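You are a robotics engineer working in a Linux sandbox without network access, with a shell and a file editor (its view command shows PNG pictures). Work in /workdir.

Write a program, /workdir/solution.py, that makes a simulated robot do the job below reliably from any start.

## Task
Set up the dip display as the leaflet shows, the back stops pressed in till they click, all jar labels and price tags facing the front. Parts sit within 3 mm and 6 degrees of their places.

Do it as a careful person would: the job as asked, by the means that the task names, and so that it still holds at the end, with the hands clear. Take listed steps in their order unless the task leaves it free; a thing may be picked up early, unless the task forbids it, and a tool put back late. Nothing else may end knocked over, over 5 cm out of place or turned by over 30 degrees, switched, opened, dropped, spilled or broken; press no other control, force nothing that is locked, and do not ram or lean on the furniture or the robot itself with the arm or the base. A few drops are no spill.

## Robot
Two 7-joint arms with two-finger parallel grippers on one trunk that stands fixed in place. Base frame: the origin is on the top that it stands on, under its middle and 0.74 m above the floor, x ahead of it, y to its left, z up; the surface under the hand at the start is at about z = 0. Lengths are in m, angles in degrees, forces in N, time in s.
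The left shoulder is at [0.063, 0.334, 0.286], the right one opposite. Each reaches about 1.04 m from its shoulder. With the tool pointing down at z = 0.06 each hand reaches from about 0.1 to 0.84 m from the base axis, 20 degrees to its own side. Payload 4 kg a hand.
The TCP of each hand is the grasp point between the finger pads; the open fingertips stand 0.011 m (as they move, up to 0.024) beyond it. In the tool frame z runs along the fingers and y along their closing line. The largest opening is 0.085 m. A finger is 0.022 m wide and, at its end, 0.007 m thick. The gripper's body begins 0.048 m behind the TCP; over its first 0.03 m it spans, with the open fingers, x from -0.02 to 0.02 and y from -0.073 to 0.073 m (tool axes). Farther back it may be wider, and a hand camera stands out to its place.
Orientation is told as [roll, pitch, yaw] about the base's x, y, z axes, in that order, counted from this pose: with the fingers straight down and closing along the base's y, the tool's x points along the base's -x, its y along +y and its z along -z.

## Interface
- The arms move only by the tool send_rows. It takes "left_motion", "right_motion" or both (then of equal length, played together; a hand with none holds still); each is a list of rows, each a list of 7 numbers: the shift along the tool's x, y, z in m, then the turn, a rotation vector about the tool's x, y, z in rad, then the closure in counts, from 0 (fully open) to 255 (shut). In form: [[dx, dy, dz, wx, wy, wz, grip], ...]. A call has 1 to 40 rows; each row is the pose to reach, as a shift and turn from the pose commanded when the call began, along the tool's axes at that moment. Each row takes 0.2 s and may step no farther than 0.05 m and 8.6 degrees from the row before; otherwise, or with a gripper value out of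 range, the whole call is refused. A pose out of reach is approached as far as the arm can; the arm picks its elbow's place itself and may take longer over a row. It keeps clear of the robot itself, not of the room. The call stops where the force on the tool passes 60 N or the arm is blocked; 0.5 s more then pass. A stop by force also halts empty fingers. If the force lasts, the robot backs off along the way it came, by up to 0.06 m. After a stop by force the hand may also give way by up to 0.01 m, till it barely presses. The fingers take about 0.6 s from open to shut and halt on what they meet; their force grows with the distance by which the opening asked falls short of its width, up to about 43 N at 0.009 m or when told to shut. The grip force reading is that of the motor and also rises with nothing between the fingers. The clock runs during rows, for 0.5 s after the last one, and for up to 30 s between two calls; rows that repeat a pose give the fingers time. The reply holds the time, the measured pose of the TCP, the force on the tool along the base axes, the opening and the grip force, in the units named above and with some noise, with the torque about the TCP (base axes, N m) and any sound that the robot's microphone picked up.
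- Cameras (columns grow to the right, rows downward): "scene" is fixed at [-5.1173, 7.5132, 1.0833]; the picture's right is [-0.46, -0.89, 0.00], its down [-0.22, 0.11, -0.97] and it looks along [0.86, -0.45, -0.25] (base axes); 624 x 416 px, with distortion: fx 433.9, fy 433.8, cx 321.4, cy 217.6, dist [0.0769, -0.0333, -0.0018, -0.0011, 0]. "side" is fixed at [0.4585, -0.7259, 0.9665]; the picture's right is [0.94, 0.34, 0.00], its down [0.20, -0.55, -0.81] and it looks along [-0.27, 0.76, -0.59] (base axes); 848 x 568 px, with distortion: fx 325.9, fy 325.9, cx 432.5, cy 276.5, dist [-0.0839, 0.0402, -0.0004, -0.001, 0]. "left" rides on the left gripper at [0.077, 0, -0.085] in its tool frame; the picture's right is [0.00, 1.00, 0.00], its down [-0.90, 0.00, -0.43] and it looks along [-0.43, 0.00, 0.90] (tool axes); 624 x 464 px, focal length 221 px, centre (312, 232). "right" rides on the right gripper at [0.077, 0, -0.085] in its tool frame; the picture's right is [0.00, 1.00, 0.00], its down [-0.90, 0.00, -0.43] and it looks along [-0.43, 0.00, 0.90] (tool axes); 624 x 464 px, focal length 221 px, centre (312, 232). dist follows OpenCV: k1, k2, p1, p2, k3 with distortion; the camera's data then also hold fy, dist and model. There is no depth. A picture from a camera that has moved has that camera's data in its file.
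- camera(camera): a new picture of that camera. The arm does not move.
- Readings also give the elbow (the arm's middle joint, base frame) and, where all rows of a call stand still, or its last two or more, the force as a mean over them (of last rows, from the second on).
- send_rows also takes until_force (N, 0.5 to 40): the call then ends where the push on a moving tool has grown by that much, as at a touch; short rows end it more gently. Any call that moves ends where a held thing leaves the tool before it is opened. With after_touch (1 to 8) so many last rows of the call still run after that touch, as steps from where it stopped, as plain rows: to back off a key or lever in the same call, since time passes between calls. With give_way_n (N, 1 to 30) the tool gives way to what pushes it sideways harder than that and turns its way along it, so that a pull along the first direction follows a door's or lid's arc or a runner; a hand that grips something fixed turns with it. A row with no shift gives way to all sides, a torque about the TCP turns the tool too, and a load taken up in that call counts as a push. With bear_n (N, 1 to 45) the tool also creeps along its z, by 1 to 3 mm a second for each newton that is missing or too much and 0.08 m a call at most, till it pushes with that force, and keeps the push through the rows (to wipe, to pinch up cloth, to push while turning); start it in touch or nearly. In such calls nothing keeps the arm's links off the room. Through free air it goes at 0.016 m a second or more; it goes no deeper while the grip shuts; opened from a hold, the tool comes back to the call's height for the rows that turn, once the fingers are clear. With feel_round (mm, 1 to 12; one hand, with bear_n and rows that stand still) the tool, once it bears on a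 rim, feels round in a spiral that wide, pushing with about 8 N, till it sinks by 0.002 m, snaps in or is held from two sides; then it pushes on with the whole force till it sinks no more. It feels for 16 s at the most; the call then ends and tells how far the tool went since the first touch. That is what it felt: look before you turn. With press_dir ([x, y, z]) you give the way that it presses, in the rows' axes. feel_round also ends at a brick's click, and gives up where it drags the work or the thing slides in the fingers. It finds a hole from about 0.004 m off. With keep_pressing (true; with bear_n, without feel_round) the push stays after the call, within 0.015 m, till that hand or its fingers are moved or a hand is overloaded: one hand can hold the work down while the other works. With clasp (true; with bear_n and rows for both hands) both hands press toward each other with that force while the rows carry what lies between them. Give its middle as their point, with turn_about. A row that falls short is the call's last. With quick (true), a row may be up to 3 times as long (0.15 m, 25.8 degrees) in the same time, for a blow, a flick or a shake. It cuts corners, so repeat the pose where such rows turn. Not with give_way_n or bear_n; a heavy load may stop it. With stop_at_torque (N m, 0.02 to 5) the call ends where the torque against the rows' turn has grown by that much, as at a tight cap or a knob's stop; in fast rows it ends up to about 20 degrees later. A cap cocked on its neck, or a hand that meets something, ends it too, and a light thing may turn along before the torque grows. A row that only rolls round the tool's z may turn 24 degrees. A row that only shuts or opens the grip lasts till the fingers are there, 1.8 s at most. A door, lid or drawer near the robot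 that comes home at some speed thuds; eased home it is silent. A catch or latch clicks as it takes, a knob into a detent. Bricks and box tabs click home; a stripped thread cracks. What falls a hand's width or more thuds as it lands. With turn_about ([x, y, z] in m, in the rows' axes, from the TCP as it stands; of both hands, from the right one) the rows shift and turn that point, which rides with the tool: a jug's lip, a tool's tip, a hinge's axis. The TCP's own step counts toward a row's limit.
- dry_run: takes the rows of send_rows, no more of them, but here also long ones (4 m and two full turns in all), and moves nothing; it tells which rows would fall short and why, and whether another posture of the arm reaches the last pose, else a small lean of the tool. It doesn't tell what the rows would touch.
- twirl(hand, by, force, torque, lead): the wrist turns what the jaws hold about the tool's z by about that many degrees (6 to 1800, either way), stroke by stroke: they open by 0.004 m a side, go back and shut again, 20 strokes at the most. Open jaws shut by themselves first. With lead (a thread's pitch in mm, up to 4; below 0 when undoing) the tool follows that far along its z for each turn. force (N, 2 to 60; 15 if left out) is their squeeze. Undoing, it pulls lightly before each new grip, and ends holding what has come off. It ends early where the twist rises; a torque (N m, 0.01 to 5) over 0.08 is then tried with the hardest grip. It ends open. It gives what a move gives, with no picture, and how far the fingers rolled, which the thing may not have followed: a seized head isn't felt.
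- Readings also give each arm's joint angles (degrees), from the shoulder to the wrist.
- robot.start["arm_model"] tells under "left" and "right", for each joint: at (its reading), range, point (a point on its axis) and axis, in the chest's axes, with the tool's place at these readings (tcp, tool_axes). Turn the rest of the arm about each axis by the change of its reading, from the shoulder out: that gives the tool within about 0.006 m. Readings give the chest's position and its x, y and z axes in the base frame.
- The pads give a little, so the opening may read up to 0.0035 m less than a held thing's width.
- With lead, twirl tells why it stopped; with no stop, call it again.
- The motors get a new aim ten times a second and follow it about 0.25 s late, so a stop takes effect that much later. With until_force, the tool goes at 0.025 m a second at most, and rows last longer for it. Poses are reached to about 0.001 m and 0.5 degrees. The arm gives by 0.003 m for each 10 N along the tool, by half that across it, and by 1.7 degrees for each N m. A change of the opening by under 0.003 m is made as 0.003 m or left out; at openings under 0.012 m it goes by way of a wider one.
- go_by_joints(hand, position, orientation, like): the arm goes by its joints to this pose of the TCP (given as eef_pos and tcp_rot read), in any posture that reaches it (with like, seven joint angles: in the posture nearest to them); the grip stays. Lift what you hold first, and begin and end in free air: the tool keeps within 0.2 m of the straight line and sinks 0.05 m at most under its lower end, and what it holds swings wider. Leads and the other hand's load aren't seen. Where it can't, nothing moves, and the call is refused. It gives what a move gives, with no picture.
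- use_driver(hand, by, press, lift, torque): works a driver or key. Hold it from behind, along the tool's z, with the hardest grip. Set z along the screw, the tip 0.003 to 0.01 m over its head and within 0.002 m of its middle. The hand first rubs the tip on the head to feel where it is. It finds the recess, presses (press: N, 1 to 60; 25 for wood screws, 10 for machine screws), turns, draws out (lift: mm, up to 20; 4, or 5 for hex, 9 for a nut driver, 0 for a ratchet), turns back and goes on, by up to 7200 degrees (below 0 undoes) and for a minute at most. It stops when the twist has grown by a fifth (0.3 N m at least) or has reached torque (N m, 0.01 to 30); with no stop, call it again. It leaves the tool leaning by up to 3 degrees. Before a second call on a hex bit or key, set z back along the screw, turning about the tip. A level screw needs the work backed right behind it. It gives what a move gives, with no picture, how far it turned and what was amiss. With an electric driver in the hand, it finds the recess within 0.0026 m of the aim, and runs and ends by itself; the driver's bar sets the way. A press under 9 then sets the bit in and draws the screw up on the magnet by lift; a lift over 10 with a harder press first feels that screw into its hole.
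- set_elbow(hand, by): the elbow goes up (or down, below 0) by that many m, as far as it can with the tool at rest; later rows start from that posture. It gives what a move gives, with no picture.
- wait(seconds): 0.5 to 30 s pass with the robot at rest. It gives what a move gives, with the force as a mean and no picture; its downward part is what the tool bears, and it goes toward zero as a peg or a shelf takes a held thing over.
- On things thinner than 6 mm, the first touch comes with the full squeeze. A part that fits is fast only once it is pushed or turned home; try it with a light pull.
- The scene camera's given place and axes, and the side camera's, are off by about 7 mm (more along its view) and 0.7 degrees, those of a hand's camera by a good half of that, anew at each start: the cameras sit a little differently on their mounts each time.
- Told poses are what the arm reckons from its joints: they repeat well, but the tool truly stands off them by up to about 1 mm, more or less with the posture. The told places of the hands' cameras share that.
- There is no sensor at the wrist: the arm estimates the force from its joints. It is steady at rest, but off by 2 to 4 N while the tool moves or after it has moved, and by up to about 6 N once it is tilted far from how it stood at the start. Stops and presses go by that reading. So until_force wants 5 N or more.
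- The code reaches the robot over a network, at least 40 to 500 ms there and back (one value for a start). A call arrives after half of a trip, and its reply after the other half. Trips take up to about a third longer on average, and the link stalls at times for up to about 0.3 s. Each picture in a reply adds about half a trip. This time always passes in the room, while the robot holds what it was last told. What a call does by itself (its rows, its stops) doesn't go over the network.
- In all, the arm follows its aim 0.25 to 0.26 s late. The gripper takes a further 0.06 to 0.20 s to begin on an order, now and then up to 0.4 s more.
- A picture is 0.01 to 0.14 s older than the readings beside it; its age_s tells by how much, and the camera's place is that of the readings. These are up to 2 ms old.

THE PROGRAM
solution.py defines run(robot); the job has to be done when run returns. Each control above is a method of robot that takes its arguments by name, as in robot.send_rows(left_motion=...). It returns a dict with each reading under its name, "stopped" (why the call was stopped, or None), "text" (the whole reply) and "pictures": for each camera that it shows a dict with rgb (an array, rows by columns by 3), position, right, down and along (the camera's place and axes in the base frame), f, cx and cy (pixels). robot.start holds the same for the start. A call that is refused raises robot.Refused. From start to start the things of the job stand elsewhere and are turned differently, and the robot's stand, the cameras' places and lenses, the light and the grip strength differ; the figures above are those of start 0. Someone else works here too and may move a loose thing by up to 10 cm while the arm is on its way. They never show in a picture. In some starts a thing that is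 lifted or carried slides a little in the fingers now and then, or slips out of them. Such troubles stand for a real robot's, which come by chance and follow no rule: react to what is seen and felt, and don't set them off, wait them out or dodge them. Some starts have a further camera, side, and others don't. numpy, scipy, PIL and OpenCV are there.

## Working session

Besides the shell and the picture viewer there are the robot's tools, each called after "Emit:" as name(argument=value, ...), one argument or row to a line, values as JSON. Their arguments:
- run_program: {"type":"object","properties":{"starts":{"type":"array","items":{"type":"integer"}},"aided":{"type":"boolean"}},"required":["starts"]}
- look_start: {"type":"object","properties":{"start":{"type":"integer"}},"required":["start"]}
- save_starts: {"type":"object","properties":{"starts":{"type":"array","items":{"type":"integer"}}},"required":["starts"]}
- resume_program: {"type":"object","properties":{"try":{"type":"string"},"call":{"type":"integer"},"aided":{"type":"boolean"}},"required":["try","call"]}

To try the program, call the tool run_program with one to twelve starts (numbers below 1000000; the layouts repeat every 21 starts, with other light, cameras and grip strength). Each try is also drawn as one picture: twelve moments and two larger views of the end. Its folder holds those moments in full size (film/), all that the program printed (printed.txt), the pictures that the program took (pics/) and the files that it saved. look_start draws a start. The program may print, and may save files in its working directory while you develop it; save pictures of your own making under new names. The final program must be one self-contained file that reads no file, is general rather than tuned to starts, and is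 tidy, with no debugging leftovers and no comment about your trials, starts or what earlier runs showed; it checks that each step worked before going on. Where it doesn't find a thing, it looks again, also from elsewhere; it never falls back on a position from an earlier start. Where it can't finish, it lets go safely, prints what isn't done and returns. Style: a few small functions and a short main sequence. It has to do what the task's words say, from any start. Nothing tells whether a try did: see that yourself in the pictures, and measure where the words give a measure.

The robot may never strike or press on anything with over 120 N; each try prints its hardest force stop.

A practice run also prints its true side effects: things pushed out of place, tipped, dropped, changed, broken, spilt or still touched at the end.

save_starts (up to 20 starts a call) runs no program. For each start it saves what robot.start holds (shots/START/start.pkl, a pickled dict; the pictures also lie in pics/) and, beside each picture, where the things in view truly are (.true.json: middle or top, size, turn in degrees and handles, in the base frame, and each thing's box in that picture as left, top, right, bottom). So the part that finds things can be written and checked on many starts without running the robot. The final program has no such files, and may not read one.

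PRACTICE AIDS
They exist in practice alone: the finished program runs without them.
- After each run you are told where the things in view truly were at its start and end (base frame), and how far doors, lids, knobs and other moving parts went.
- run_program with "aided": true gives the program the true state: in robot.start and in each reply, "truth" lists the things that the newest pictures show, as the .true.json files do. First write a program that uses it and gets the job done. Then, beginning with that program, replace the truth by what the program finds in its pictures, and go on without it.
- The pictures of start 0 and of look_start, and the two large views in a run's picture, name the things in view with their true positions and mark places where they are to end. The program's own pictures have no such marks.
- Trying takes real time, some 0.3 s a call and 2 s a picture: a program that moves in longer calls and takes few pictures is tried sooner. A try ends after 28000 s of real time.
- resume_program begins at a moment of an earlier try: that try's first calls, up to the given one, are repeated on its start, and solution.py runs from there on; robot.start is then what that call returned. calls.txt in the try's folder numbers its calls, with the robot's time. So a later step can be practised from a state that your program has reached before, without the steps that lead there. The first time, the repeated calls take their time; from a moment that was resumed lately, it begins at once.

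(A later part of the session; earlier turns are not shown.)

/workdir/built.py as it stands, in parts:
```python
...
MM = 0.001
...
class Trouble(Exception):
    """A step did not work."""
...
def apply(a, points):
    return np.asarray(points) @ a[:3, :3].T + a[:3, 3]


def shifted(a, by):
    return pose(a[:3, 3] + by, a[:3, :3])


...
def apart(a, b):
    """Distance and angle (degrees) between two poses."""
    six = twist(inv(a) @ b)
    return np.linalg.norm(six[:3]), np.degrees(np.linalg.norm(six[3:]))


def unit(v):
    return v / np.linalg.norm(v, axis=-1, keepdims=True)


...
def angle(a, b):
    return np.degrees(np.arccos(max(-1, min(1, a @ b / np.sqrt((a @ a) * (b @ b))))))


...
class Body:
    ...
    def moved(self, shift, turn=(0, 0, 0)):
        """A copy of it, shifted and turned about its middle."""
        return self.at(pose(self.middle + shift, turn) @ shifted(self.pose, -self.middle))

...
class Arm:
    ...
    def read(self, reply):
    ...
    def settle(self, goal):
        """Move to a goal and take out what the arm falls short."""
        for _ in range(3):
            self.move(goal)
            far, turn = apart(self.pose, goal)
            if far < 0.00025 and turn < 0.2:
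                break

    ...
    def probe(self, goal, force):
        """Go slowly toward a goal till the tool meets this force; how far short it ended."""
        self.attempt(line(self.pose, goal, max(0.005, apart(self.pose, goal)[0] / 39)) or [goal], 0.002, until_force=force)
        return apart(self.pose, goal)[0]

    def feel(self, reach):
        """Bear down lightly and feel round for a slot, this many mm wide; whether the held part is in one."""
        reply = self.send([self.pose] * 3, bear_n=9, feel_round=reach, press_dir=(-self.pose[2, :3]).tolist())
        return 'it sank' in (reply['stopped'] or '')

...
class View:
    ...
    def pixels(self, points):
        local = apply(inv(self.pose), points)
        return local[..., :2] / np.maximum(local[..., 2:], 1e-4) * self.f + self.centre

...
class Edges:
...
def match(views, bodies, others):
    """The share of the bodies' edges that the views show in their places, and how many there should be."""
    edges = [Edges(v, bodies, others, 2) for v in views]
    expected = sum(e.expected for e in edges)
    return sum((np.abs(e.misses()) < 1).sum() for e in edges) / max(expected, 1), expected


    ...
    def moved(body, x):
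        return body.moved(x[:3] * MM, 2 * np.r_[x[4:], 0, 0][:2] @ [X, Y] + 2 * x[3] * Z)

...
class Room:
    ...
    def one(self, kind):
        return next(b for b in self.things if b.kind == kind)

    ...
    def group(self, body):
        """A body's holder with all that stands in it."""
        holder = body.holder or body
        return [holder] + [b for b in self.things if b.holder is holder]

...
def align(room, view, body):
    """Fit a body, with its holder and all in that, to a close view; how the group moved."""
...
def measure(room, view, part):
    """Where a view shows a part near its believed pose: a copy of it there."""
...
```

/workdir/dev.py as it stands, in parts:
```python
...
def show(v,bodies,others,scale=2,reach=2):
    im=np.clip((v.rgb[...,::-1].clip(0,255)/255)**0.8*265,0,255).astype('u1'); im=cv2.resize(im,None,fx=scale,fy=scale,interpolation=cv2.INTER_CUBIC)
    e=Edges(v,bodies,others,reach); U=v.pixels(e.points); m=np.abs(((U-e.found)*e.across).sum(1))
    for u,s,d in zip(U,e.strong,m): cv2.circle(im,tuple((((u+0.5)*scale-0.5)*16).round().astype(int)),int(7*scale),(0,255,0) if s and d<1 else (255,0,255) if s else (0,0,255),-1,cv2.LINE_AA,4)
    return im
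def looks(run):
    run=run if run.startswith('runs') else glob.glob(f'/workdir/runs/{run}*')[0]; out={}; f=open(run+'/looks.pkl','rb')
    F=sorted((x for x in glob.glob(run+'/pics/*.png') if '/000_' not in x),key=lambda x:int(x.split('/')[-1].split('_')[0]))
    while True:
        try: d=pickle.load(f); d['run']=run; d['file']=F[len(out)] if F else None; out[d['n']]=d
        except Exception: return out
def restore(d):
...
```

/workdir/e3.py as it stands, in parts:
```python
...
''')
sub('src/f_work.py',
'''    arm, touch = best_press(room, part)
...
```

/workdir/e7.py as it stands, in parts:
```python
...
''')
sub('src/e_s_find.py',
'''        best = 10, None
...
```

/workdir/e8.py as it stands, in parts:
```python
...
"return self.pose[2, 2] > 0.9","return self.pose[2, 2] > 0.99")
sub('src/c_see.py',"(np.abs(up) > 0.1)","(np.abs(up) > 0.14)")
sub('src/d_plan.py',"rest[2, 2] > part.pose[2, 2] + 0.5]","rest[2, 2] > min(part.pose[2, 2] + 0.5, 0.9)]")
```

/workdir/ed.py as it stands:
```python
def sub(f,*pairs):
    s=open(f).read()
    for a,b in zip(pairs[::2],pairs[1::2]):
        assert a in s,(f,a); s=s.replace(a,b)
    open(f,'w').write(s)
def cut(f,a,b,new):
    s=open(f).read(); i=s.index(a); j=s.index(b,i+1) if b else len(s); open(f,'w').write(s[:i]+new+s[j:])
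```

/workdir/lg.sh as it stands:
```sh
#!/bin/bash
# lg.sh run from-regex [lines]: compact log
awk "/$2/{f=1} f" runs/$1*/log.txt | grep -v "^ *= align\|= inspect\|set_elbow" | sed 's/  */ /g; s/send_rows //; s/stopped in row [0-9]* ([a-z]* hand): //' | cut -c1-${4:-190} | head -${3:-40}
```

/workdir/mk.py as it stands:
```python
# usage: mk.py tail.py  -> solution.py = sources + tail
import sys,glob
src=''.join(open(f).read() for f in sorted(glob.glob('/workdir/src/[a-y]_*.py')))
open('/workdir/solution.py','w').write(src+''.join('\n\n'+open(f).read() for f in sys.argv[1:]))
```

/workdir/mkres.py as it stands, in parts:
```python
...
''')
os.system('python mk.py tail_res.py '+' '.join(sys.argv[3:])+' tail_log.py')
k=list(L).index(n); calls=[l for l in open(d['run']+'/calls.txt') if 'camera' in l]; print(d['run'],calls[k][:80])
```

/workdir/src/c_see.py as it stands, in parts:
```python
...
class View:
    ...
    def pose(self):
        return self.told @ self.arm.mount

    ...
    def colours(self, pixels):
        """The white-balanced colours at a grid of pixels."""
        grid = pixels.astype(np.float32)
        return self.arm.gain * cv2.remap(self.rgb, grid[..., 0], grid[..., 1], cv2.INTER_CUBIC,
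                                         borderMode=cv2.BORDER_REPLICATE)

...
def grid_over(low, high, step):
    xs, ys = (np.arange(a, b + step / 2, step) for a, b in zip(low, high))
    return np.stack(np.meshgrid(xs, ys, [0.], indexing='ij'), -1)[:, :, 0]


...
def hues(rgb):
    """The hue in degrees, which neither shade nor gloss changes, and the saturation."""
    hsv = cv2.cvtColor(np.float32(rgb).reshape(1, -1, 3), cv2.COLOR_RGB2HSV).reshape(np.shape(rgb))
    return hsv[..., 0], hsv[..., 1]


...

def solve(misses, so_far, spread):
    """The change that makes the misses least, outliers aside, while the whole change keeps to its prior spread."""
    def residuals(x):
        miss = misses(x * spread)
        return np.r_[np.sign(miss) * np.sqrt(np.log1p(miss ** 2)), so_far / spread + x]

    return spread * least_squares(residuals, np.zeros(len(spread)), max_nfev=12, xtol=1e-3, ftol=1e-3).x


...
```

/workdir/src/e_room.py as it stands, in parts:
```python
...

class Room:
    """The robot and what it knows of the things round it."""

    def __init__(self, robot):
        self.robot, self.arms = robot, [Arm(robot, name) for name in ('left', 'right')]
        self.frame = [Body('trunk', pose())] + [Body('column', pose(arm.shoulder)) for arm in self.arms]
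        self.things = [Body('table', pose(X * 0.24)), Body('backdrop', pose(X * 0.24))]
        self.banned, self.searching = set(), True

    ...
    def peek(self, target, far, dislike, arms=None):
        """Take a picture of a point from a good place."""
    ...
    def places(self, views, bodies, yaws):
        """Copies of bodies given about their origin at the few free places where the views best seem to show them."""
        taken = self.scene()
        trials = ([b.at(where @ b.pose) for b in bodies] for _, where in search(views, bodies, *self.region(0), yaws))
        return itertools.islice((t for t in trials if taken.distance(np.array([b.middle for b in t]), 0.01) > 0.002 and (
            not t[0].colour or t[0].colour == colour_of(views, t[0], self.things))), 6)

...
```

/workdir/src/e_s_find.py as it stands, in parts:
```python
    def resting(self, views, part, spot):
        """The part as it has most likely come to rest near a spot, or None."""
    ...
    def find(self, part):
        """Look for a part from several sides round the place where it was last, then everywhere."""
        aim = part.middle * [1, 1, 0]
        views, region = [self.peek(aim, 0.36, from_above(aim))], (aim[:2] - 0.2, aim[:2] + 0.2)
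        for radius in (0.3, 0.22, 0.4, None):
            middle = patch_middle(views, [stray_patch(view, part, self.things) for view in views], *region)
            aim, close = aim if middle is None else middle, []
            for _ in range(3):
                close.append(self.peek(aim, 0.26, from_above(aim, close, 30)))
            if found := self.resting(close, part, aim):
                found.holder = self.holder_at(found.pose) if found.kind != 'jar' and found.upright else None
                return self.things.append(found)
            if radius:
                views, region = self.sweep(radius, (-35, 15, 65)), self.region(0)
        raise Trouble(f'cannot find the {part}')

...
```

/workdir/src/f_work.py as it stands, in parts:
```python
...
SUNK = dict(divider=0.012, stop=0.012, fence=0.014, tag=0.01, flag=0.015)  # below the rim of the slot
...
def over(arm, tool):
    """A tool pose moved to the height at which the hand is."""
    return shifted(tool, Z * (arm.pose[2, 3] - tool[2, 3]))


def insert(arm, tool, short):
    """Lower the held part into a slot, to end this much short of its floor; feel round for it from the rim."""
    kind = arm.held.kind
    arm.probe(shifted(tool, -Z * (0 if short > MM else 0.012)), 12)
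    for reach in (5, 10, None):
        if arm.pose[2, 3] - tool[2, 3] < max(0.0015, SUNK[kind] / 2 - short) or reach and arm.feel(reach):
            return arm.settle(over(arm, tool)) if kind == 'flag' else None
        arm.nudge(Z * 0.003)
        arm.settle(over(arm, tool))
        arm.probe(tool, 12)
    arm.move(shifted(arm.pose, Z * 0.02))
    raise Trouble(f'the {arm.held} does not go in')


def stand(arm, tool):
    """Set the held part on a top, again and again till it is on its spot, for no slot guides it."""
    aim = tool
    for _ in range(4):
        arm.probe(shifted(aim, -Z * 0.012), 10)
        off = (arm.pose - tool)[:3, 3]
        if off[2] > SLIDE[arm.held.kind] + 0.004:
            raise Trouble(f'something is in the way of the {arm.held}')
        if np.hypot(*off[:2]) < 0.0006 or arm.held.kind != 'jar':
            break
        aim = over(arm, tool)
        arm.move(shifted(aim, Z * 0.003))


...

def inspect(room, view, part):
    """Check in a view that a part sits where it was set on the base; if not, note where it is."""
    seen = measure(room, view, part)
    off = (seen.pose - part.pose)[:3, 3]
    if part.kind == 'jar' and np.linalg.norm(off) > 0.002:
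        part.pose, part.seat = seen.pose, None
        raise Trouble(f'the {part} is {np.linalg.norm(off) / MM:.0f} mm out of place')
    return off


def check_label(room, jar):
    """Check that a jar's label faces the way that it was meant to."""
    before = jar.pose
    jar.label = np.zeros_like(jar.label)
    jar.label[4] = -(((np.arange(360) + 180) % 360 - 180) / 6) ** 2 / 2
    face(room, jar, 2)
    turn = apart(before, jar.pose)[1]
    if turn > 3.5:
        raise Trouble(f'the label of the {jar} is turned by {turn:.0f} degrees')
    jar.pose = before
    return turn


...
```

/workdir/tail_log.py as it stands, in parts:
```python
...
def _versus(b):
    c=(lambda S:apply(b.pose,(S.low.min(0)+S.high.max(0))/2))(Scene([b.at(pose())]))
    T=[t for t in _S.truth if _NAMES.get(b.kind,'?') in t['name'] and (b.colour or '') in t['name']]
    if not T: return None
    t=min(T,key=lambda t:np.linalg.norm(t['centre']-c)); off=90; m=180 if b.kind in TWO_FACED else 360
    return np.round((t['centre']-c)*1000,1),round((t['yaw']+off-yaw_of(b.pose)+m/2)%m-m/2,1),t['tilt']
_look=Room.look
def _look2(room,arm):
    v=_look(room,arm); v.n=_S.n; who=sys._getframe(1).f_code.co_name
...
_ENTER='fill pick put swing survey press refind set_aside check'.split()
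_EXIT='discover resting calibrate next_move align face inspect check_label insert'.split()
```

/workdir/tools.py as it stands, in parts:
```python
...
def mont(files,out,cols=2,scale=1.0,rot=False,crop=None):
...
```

```bash
cd /workdir; sed -i "s/colour_of(views, t\[0\], self.things))), 6)/colour_of(views, t[0], self.things))), 4)/" src/e_room.py; grep -n "INJECT\|END\|FOUND\|Mishap" runs/028_start84/log.txt | cut -c1-200; ./lg.sh 028_start84 "INJECT drop red tag" 70 200
```

```text
46:INJECT drop divider@[298.8 359.3 132.3]/5
50:Mishap: the divider was dropped on purpose
57:   FOUND divider@[337.4 351.5  20.7]/6 up[-0.   -0.69  0.73] (array([0.3, 0.8, 0.4]), np.float64(-0.6), 43)
81:END OK divider (array([0.6, 0.4, 0.2]), np.float64(0.0), 0)
92:INJECT drop stop@[331.8 115.4 131.1]/2
96:Mishap: the stop was dropped on purpose
103:   FOUND stop@[288.3  99.   35.5]/-180 up[ 1. -0. -0.] (array([1. , 0.7, 0.7]), np.float64(-167.5), 90)
131:END OK stop (array([ 0.6,  0.5, -0.1]), np.float64(0.1), 0)
140:INJECT drop fence@[311.3 280.2 110. ]/51
143:Mishap: the fence was dropped on purpose
150:   FOUND fence@[284.  261.6   1.4]/-88 up[-0.99 -0.    0.15] (array([-1.6, -0.8,  3.1]), np.float64(-0.0), 106)
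155:Mishap: no hand can bring the fence to its place
160:Mishap: no hand can bring the fence to its place
165:Mishap: no hand can bring the fence to its place
170:Mishap: no hand can bring the fence to its place
175:Mishap: no hand can bring the fence to its place
180:Mishap: no hand can bring the fence to its place
185:Mishap: no hand can bring the fence to its place
190:Mishap: no hand can bring the fence to its place
191:END FAIL fence too many mishaps
201:INJECT drop green jar@[328.6 -73.  104.4]/46
205:Mishap: the green jar was dropped on purpose
212:   FOUND green jar@[330.2 -74.4  -0.6]/5 (array([-0.2,  0.4,  0.6]), np.float64(40.1), 0)
238:END OK green jar (array([-0. ,  0.5,  0.2]), np.float64(0.1), 0)
248:INJECT drop red jar@[306.  140.  124.3]/-3
251:Mishap: the red jar was dropped on purpose
269:   FOUND red jar@[213.6  72.1  57.9]/24 up[-0.95 -0.   -0.32] (array([-0.7, -1.7, -2.1]), np.float64(8.7), 104)
293:   FOUND red jar@[ 363.4 -121.6   -1.2]/4 (array([0.6, 0.6, 1.2]), np.float64(-96.6), 0)
321:END OK red jar (array([ 0.8, -0.1,  0.2]), np.float64(1.1), 0)
330:INJECT drop red tag@[177.2 130.5 109.3]/1
334:Mishap: the red tag was dropped on purpose
341:   FOUND red tag@[103.9 264.2   2.1]/-35 up[ 1. -0. -0.] (array([ 1.2, -0.9,  3. ]), np.float64(-96.1), 90)
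363:   FOUND red tag@[ 322.8 -119.6    0.5]/-163 (array([ 1.1,  0.5, -0.5]), np.float64(-179.9), 0)
389:END OK red tag (array([-0. , -0.5,  0.6]), np.float64(-179.9), 0)
397:INJECT drop flag@[383.6 -67.9 131.7]/32 up[ 0.03 -0.09  1.  ]
401:Mishap: the flag was dropped on purpose
408:   FOUND flag@[ 401.4 -110.8    4.7]/83 up[-0.98 -0.19  0.08] (array([ 2.1, -1.5, -0.2]), np.float64(65.0), 85)
428:Mishap: the green jar is 2 mm out of place
437:END OK flag (array([0. , 0.4, 1.4]), np.float64(-0.9), 0)
438:END t=1269 cpu=1307 calls=736
INJECT drop red tag@[177.2 130.5 109.3]/1
 #540 t=921 left [177.1 123.9 163.6] F [-0.4, -2.5, 0.0] gap 0.0166 ['heard: thud']
 !! put: Lost the red tag was dropped on purpose
!! fill: Lost the red tag was dropped on purpose
Mishap: the red tag was dropped on purpose
> refind #540 t=921 red tag@[177.2 130.5 109.3]/1
 look #545 left (peek) 
 look #548 left (peek) 
 look #551 left (peek) 
 look #554 left (peek) 
 = resting [] red tag@[177.2 130.5 109.3]/1 [126.4 266.6 32.5] -> red tag@[103.9 264.2 2.1]/-35 up[ 1. -0. -0.] (4.7s)
 FOUND red tag@[103.9 264.2 2.1]/-35 up[ 1. -0. -0.] (array([ 1.2, -0.9, 3. ]), np.float64(-96.1), 90)
> fill #554 t=936 red tag@[-114. 68. 5.]/0
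 = next_move red tag@[103.9 264.2 2.1]/-35 up[ 1. -0. -0.] [175.6 167.4 4.9]/-0.1 -> 14.2 right grasp(w42 [23. 7. 21.] lean90) [360. -14.9 225.2]/-129.2 THEN -1.96 left grasp(w56 [ 7. 0. 51.] lean19) 
 > pick #554 t=936 right red tag@[103.9 264.2 2.1]/-35 up[ 1. -0. -0.] grasp(w42 [23. 7. 21.] lean90)
 #565 t=998 right 12 [133.6 265.3 67.1] F [1.0, 0.2, 1.4] gap 0.0525 
 look #566 right (pick) red tag true-est [ 1.2 -0.9 3. ] yaw -96.1 tilt 90
 #568 t=1002 right 10 [122.8 275.1 25.5] F [1.2, -0.2, 3.0] gap 0.0525 
 > pick #577 t=1015 left red tag@[360.4 -14.9 224.1]/-129 up[0.61 0.35 0.71] grasp(w56 [ 7. 0. 51.] lean19)
 look #582 left (pick) red tag true-est [ 1.5 -1. 0. ] yaw -7.1 tilt 44
 #584 t=1030 left 10 [358.3 15.6 265.4] F [-1.8, -0.9, 0.5] gap 0.0611 
 > put #591 t=1041 left [ 320. -120. 0.]/30.0
 #599 t=1061 left 12 [ 330.5 -113.3 77.3] F [-1.0, -1.3, 0.7] gap 0.0562 
 #604 t=1067 left 10 [ 326.5 -116. 53.7] F [-2.4, -1.0, 0.6] gap 0.0562 touch 
 > refind #606 t=1070 red tag@[ 320. -120. 0.]/30
 look #612 left (peek) 
 look #616 left (peek) 
 look #619 left (peek) 
 look #622 left (peek) 
 = resting [] red tag@[ 320. -120. 0.]/30 [ 320.2 -122.9 33.3] -> red tag@[ 322.8 -119.6 0.5]/-163 (5.3s)
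 FOUND red tag@[ 322.8 -119.6 0.5]/-163 (array([ 1.1, 0.5, -0.5]), np.float64(-179.9), 0)
> fill #622 t=1088 red tag@[-114. 68. 5.]/0
 = next_move red tag@[ 322.8 -119.6 0.5]/-163 [175.6 167.4 4.9]/-0.1 -> 1.29 right grasp(w9 [ 0. 0. 44.] lean1) [175.6 167.4 4.9]/-0.1 (0.1s)
 > pick #622 t=1088 right red tag@[ 322.8 -119.6 0.5]/-163 grasp(w9 [ 0. 0. 44.] lean1)
 #630 t=1117 right 12 [ 321.7 -119.6 90. ] F [0.2, -0.1, 2.2] gap 0.0189 
 look #631 right (pick) red tag true-est [ 1.1 0.5 -0.5] yaw -179.9 tilt 0
 #633 t=1120 right 10 [ 323.5 -118.9 44. ] F [0.7, -0.2, 1.9] gap 0.0189 
 > put #638 t=1126 right [175.6 167.4 4.9]/-0.1
 #643 t=1139 right 12 [176.1 167.2 80.8] F [1.0, 0.5, 0.3] gap 0.0089 
 look #644 right (put) red tag* true-est [ 0.1 0.2 -0.4] yaw -179.9 tilt 1
 #649 t=1145 right 12 [175.7 167.6 48.1] F [0.4, -1.7, 2.7] gap 0.0089 touch 
 = insert right [175.8 168.3 48. ]/89.9 2.78e-17 -> None (0.0s)
 > press #651 t=1148 red tag@[175.9 168.6 4.6]/-0
 #657 t=1157 right 12 [176.2 167.8 100.6] F [1.1, 1.0, 2.0] gap 0.0 
 look #658 right (press) red tag true-est [ 0.2 -0.6 0.4] yaw -179.9 tilt 0
 #662 t=1162 right 10 [176.3 168.9 70.8] F [0.9, 1.2, 2.7] gap 0.0 touch 
> check #664 t=1164 
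 look #669 right (peek) red tag true-est [-0.3 -0.4 -0.1] yaw -179.9 tilt 0
END OK red tag (array([-0. , -0.5, 0.6]), np.float64(-179.9), 0)
> fill #669 t=1169 flag@[80. 0. 5.]/0
 = next_move flag@[ 240.7 -291.9 5.1]/98 [369.9 100.1 4.4]/-0.1 -> 1.38 right grasp(w4 [ 0. -3. 144.] lean10) [369.9 100.1 4.4]/-0.1 (0.1s)
 > pick #669 t=1169 right flag@[ 240.7 -291.9 5.1]/98 grasp(w4 [ 0. -3. 144.] lean10)
 look #674 right (pick) flag true-est [ 0.5 -1.1 0.4] yaw 0.2 tilt 1
 #676 t=1181 right 10 [ 244.6 -290.1 150. ] F [0.4, 0.1, 0.7] gap 0.0159 
 > put #681 t=1187 right [369.9 100.1 4.4]/-0.1
INJECT drop flag@[383.6 -67.9 131.7]/32 up[ 0.03 -0.09 1. ]
 #685 t=1193 right [374.9 -61.6 275.3] F [0.2, 1.5, 0.5] gap 0.0118 ['heard: thud']
 !! put: Lost the flag was dropped on purpose
!! fill: Lost the flag was dropped on purpose
Mishap: the flag was dropped on purpose
> refind #685 t=1193 flag@[383.6 -67.9 131.7]/32 up[ 0.03 -0.09 1. ]
 look #689 right (peek) 
 look #692 right (peek) 
 look #695 right (peek) 
 look #698 right (peek) 
 = resting [] flag@[383.6 -67.9 131.7]/32 up[ 0.03 -0.09 1. ] [291.6 -46.1 32.7] -> flag@[ 401.4 -110.8 4.7]/83 up[-0.98 -0.19 0.08] (5.9s)
 FOUND flag@[ 401.4 -110.8 4.7]/83 up[-0.98 -0.19 0.08] (array([ 2.1, -1.5, -0.2]), np.float64(65.0), 85)
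> fill #698 t=1206 flag@[80. 0. 5.]/0
 = next_move flag@[ 401.4 -110.8 4.7]/83 up[-0.98 -0.19 0.08] [369.9 100.1 4.4]/-0.1 -> 12.5 right grasp(w12 [-21. 0. 92.] lean60) [369.9 100.1 4.4]/-0.1 (0.4s)
 > pick #698 t=1206 right flag@[ 401.4 -110.8 4.7]/83 up[-0.98 -0.19 0.08] grasp(w12 [-21. 0. 92.] lean60)
```

```bash
cd /workdir; export OMP_NUM_THREADS=1; cat > t69.py <<'EOF'
from dev import *
np.set_printoptions(suppress=True,precision=2,linewidth=200)
L=looks('028_start84'); W=restore(L[631])[1]; tag=[b for b in W if str(b)=='red tag'][0]; oth=[b for b in W if b is not tag]
V=[restore(L[n])[0] for n in (612,616,619,622,631)]; ims=[]
for t in (tag,tag.moved(0,Z*180)):
    print([np.round(match([v],[t],oth),2) for v in V])
    for v in V:
        u=v.pixels(t.middle).astype(int).clip(50,v.size-50); ims.append(show(v,[t],oth,3)[3*u[1]-150:3*u[1]+150,3*u[0]-150:3*u[0]+150])
mont(ims,'m1.png',5)
EOF
python t69.py
```

```text
[array([ 0.93, 44.  ]), array([  0.7, 169. ]), array([  0.82, 181.  ]), array([  0.96, 108.  ]), array([ 0.05, 75.  ])]
[array([ 0.86, 64.  ]), array([ 0.57, 97.  ]), array([  0.75, 108.  ]), array([  0.99, 182.  ]), array([ 0.05, 75.  ])]
```

View /workdir/m1.png

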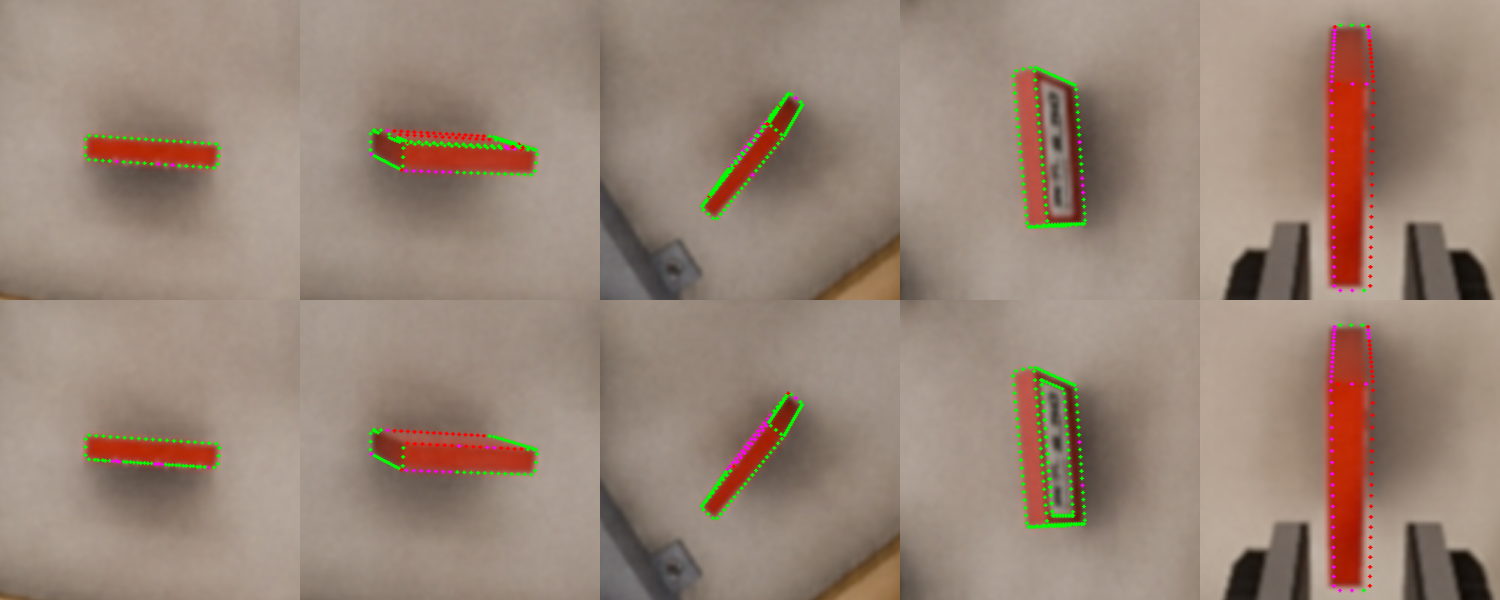

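```bash
cd /workdir; python - <<'EOF'
from ed import *
sub('src/c_see.py','def solve(misses','''def by_label(views, tag):
    """Of the four ways in which a tag can fill its outline, the one for which the views show white on its label."""
    def whiteness(way):
        points = apply(way.pose, grid_over((0.016, -0.02), (0.035, 0.02), 0.002)[..., ::-1] - X * 0.0045)
        return sum(max(0, unit(way.middle - view.pose[:3, 3]) @ way.pose[:3, 0]) ** 2
                   * (0.35 - hues(view.colours(view.pixels(points)))[1]).mean() for view in views)

    return max((tag.moved(0, 180 * axis) for axis in (Z * 0, *tag.pose[:3, :3].T)), key=whiteness)


def solve(misses''')
sub('src/e_s_find.py','''            if found := self.resting(close, part, aim):
''','''            if found := self.resting(close, part, aim):
                if part.kind == 'tag':
                    faces = [self.peek(found.middle, 0.22, along(found.middle, side * found.pose[:3, 0])) for side in (-1, 1)]
                    found = by_label(close + faces, found)
''')
sub('src/e_room.py','class Room:','''def along(target, direction):
    """Rates a camera pose: it should lie in this direction from a point."""
    return lambda camera: angle(camera[:3, 3] - target, direction) / 10


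class Room:''')
EOF
cat >> t69.py <<'EOF'
print(tag.pose[:3,:3],by_label(V[:4],tag).pose[:3,:3])
for v in V[:4]: print(by_label([v],tag).pose[:3,:3].round(1).tolist())
EOF
OMP_NUM_THREADS=1 python t69.py; grep -h "= inspect" runs/026*/log.txt runs/025*/log.txt runs/028_start84/log.txt | grep jar | sed 's/.*-> \[//; s/\].*//' | awk '{d=sqrt($1*$1+$2*$2); h[int(d*4)]++} END{for(k=0;k<14;k++) printf "%.2f:%d ",k/4,h[k]; print ""}'; ./lg.sh 028_start84 "> put #7[0-9][0-9].*369.9" 30 | grep -v "^ *#"
```

```text
[array([ 0.93, 44.  ]), array([  0.7, 169. ]), array([  0.82, 181.  ]), array([  0.96, 108.  ]), array([ 0.05, 75.  ])]
[array([ 0.86, 64.  ]), array([ 0.57, 97.  ]), array([  0.75, 108.  ]), array([  0.99, 182.  ]), array([ 0.05, 75.  ])]
[[-0.96  0.29  0.  ]
 [-0.29 -0.96  0.  ]
 [ 0.   -0.    1.  ]] [[ 0.96 -0.29  0.  ]
 [ 0.29  0.96  0.  ]
 [-0.    0.    1.  ]]
[[-1.0, 0.3, 0.0], [-0.3, -1.0, 0.0], [0.0, -0.0, 1.0]]
[[1.0, 0.3, -0.0], [0.3, -1.0, -0.0], [-0.0, -0.0, -1.0]]
[[1.0, 0.3, -0.0], [0.3, -1.0, -0.0], [-0.0, -0.0, -1.0]]
[[1.0, -0.3, 0.0], [0.3, 1.0, 0.0], [-0.0, 0.0, 1.0]]
0.00:32 0.25:26 0.50:34 0.75:16 1.00:8 1.25:7 1.50:6 1.75:0 2.00:0 2.25:0 2.50:0 2.75:0 3.00:0 3.25:0 
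 > put #712 t=1235 right [369.9 100.1 4.4]/-0.1
 look #718 right (put) flag* true-est [-0.8 -0.4 -0.1] yaw -1.0 tilt 1
 = insert right [350.4 100.5 97. ]/-0.2 5.55e-17 -> None (0.0s)
> check #728 t=1260 
 look #734 right (peek) flag true-est [-0.2 -0.4 1.6] yaw -0.9 tilt 0
 !! inspect: Trouble the green jar is 2 mm out of place
!! check: Trouble the green jar is 2 mm out of place
Mishap: the green jar is 2 mm out of place
> check #734 t=1267 
 look #736 right (peek) flag true-est [0.1 0.2 1.5] yaw -0.9 tilt 0
END OK flag (array([0. , 0.4, 1.4]), np.float64(-0.9), 0)
END t=1269 cpu=1307 calls=736
```

```bash
cd /workdir; export OMP_NUM_THREADS=1; cat > t70.py <<'EOF'
from dev import *
np.set_printoptions(suppress=True,precision=1,linewidth=200)
class R(Room):
    def __init__(s,W): s.things=W; s.frame=[]; s.arms=[]
for run in sys.argv[1:]:
    L=looks(run); log=open(glob.glob(f'runs/{run}*')[0]+'/log.txt').read().split('\n')
    ns=[]
    for i,l in enumerate(log):
        if l.startswith('> check'): ns+=[int(x.split('#')[1].split()[0]) for x in log[i:i+6] if 'look #' in x and 'peek' in x][:1]
    for n in ns[-3:]:
        v,W,_=restore(L[n]); r=R(W); base=r.one('base'); B=pose([round(base.pose[0,3],2),round(base.pose[1,3],2),0]); align(r,v,base); out=[]
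        for b in r.group(base)[1:]:
            if b.kind=='jar' and b.seat:
                T=[t for t in L[n]['truth'] if 'jar' in t['name']]; t=min(T,key=lambda t:np.linalg.norm(t['centre']-b.middle))
                s=measure(r,v,b); true=(np.array(t['centre'])-apply(B,b.seat.pose[:3,3]))[:2]*1000
                out.append(f"{(s.pose-b.pose)[:2,3]*1000}|{true}")
        print(run[-2:],n,*out)
EOF
python t70.py 026_start64 026_start70 026_start73 026_start75 026_start78 025_start44 028_start84
```

```text
64 238
64 366
70 704 [0.  0.3]|[0.5 0. ] [ 0.1 -0.3]|[0.5 0. ] [-0.2  0.2]|[0.5 0. ] [-1.2  1. ]|[-0.5  1. ] [0.2 0. ]|[0.5 0. ] [ 0.6 -0.2]|[1.5 0. ]
70 1020 [-0.   0.4]|[0.5 0. ] [ 0.1 -0.1]|[0.5 0. ] [-0.2 -0.1]|[0.5 0. ] [-1.2  1. ]|[-0.5  1. ] [ 0.2 -0.1]|[0.5 0. ] [ 0.6 -0.2]|[1.5 0. ]
70 1059 [-0.   0.3]|[0.5 0. ] [ 0.2 -0.1]|[0.5 0. ] [-0.3  0. ]|[0.5 0. ] [-1.2  1.2]|[-0.5  1. ] [0.3 0. ]|[0.5 0. ] [ 0.5 -0.3]|[1.5 0. ]
73 633 [ 0.8 -0.5]|[ 1.5 -1. ] [-0.1  0.1]|[ 0.5 -1. ] [0.2 0.4]|[ 0.5 -1. ] [ 0.4 -0.6]|[ 0.5 -1. ] [ 0.  -0.3]|[ 0.5 -1. ] [-0.9 -0.7]|[-0.5 -2. ]
73 877 [ 0.9 -0.6]|[ 1.5 -1. ] [-0.1  0. ]|[ 0.5 -1. ] [-0. -0.]|[ 0.5 -1. ] [ 0.3 -0.6]|[ 0.5 -1. ] [-0.1 -0.3]|[ 0.5 -1. ] [-1.3 -1. ]|[-0.5 -2. ]
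73 921 [ 1.1 -0.8]|[ 1.5 -1. ] [-0.1 -0.3]|[ 0.5 -1. ] [-0.  -0.1]|[ 0.5 -1. ] [ 0.5 -0.8]|[ 0.5 -1. ] [ 0.1 -0.6]|[ 0.5 -1. ] [-1.  -1.2]|[-0.5 -2. ]
75 672 [0.  0.8]|[0.5 1. ] [-0.1 -0.3]|[ 0.5 -1. ] [0.6 0.1]|[1.5 0. ] [ 0.1 -0.2]|[ 0.5 -1. ] [ 0.2 -0.1]|[ 0.5 -1. ] [-0.1 -0.2]|[ 0.5 -1. ]
75 844 [0.2 0.7]|[0.5 1. ] [-0.  -0.4]|[ 0.5 -1. ] [ 0.8 -0.3]|[1.5 0. ] [ 0.3 -0.4]|[ 0.5 -1. ] [ 0.2 -0. ]|[ 0.5 -1. ] [-0.  -0.2]|[ 0.5 -1. ]
75 878 [0.3 0.6]|[0.5 1. ] [-0.1 -0.5]|[ 0.5 -1. ] [ 1.  -0.2]|[1.5 0. ] [ 0.2 -0.6]|[ 0.5 -1. ] [ 0.2 -0.1]|[ 0.5 -1. ] [ 0.  -0.4]|[ 0.5 -1. ]
78 669 [-0.2  0.7]|[-0.5  0. ] [-0.  -0.4]|[0.5 0. ] [0.7 0.3]|[0.5 0. ] [-0.7  0.7]|[-0.5  1. ] [0.2 0.2]|[0.5 0. ] [-0.  -0.1]|[-0.5 -1. ]
78 859 [-0.2  0.6]|[-0.5  0. ] [-0.1 -0.3]|[0.5 0. ] [0.5 0.2]|[0.5 0. ] [-0.4  0.5]|[-0.5  1. ] [0.1 0.1]|[0.5 0. ] [-0.2 -0.1]|[-0.5 -1. ]
78 894 [-0.1  0.6]|[-0.5  0. ] [-0.2 -0.2]|[0.5 0. ] [0.5 0.3]|[0.5 0. ] [-0.6  0.5]|[-0.5  1. ] [0.1 0.2]|[0.5 0. ] [-0.2 -0.1]|[-0.5 -1. ]
44 320 [1.1 0.5]|[1.5 0. ] [-0.4  0.1]|[ 0.5 -1. ] [ 0.6 -0.3]|[ 1.5 -1. ]
84 669 [-0.1  1.4]|[-0.5  1. ] [ 0.1 -0.6]|[ 0.5 -1. ]
84 734 [-0.6  2. ]|[-0.5  1. ] [ 0.1 -0.5]|[ 0.5 -1. ]
84 736 [ 0.1 -0.4]|[ 0.5 -1. ]
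```

```bash
cd /workdir; python - <<'EOF'
from ed import *
cut('src/f_work.py','def inspect(','def check_label(','''def inspect(room, view, part, most):
    """Check in a view that a part sits where it was set on the base; a jar, which no slot holds, within this much."""
    seen = measure(room, view, part)
    off = apart(seen.pose, part.pose)[0]
    if part.kind == 'jar' and off > most:
        part.pose, part.seat = seen.pose, None
        raise Trouble(f'the {part} is {off / MM:.0f} mm out of place')


''')
sub('src/f_work.py','''    jar.pose = before
    return turn
''','''    jar.pose = before
''','''        inspect(room, view, part)
        check_label''','''        inspect(room, view, part, 0.002)
        check_label''','''            inspect(room, view, part)
''','''            inspect(room, view, part, 0.0026)
''','''        if arm.pose[2, 3] - tool[2, 3] < max(0.0015, SUNK[kind] / 2 - short) or reach and arm.feel(reach):
            return arm.settle(over(arm, tool)) if kind == 'flag' else None
''','''        if arm.pose[2, 3] - tool[2, 3] < max(0.0015, SUNK[kind] / 2 - short) or reach and arm.feel(reach):
            return
''','''    kind = arm.held.kind
    arm.probe(shifted(tool, -Z * (0 if short''','''    arm.probe(shifted(tool, -Z * (0 if short''','SUNK[kind] / 2','SUNK[arm.held.kind] / 2','''        stand(arm, tool)
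''','''        stand(arm, tool)
    if part.kind == 'flag':
        arm.settle(over(arm, tool))
''')
sub('tail_log.py',"_EXIT='discover resting calibrate next_move align face inspect check_label insert'","_EXIT='discover resting calibrate next_move align face measure insert by_label'",
"_look=Room.look\n","""_face=face
def face(room,jar,most):
    before=jar.pose; r=_face(room,jar,most)
    if most==2: print('   label turn %.1f'%apart(before,jar.pose)[1],_versus(jar))
    return r
_look=Room.look
""")
EOF
python mk.py tail_log.py; python -c "import solution"
```

```text
(no output)
```

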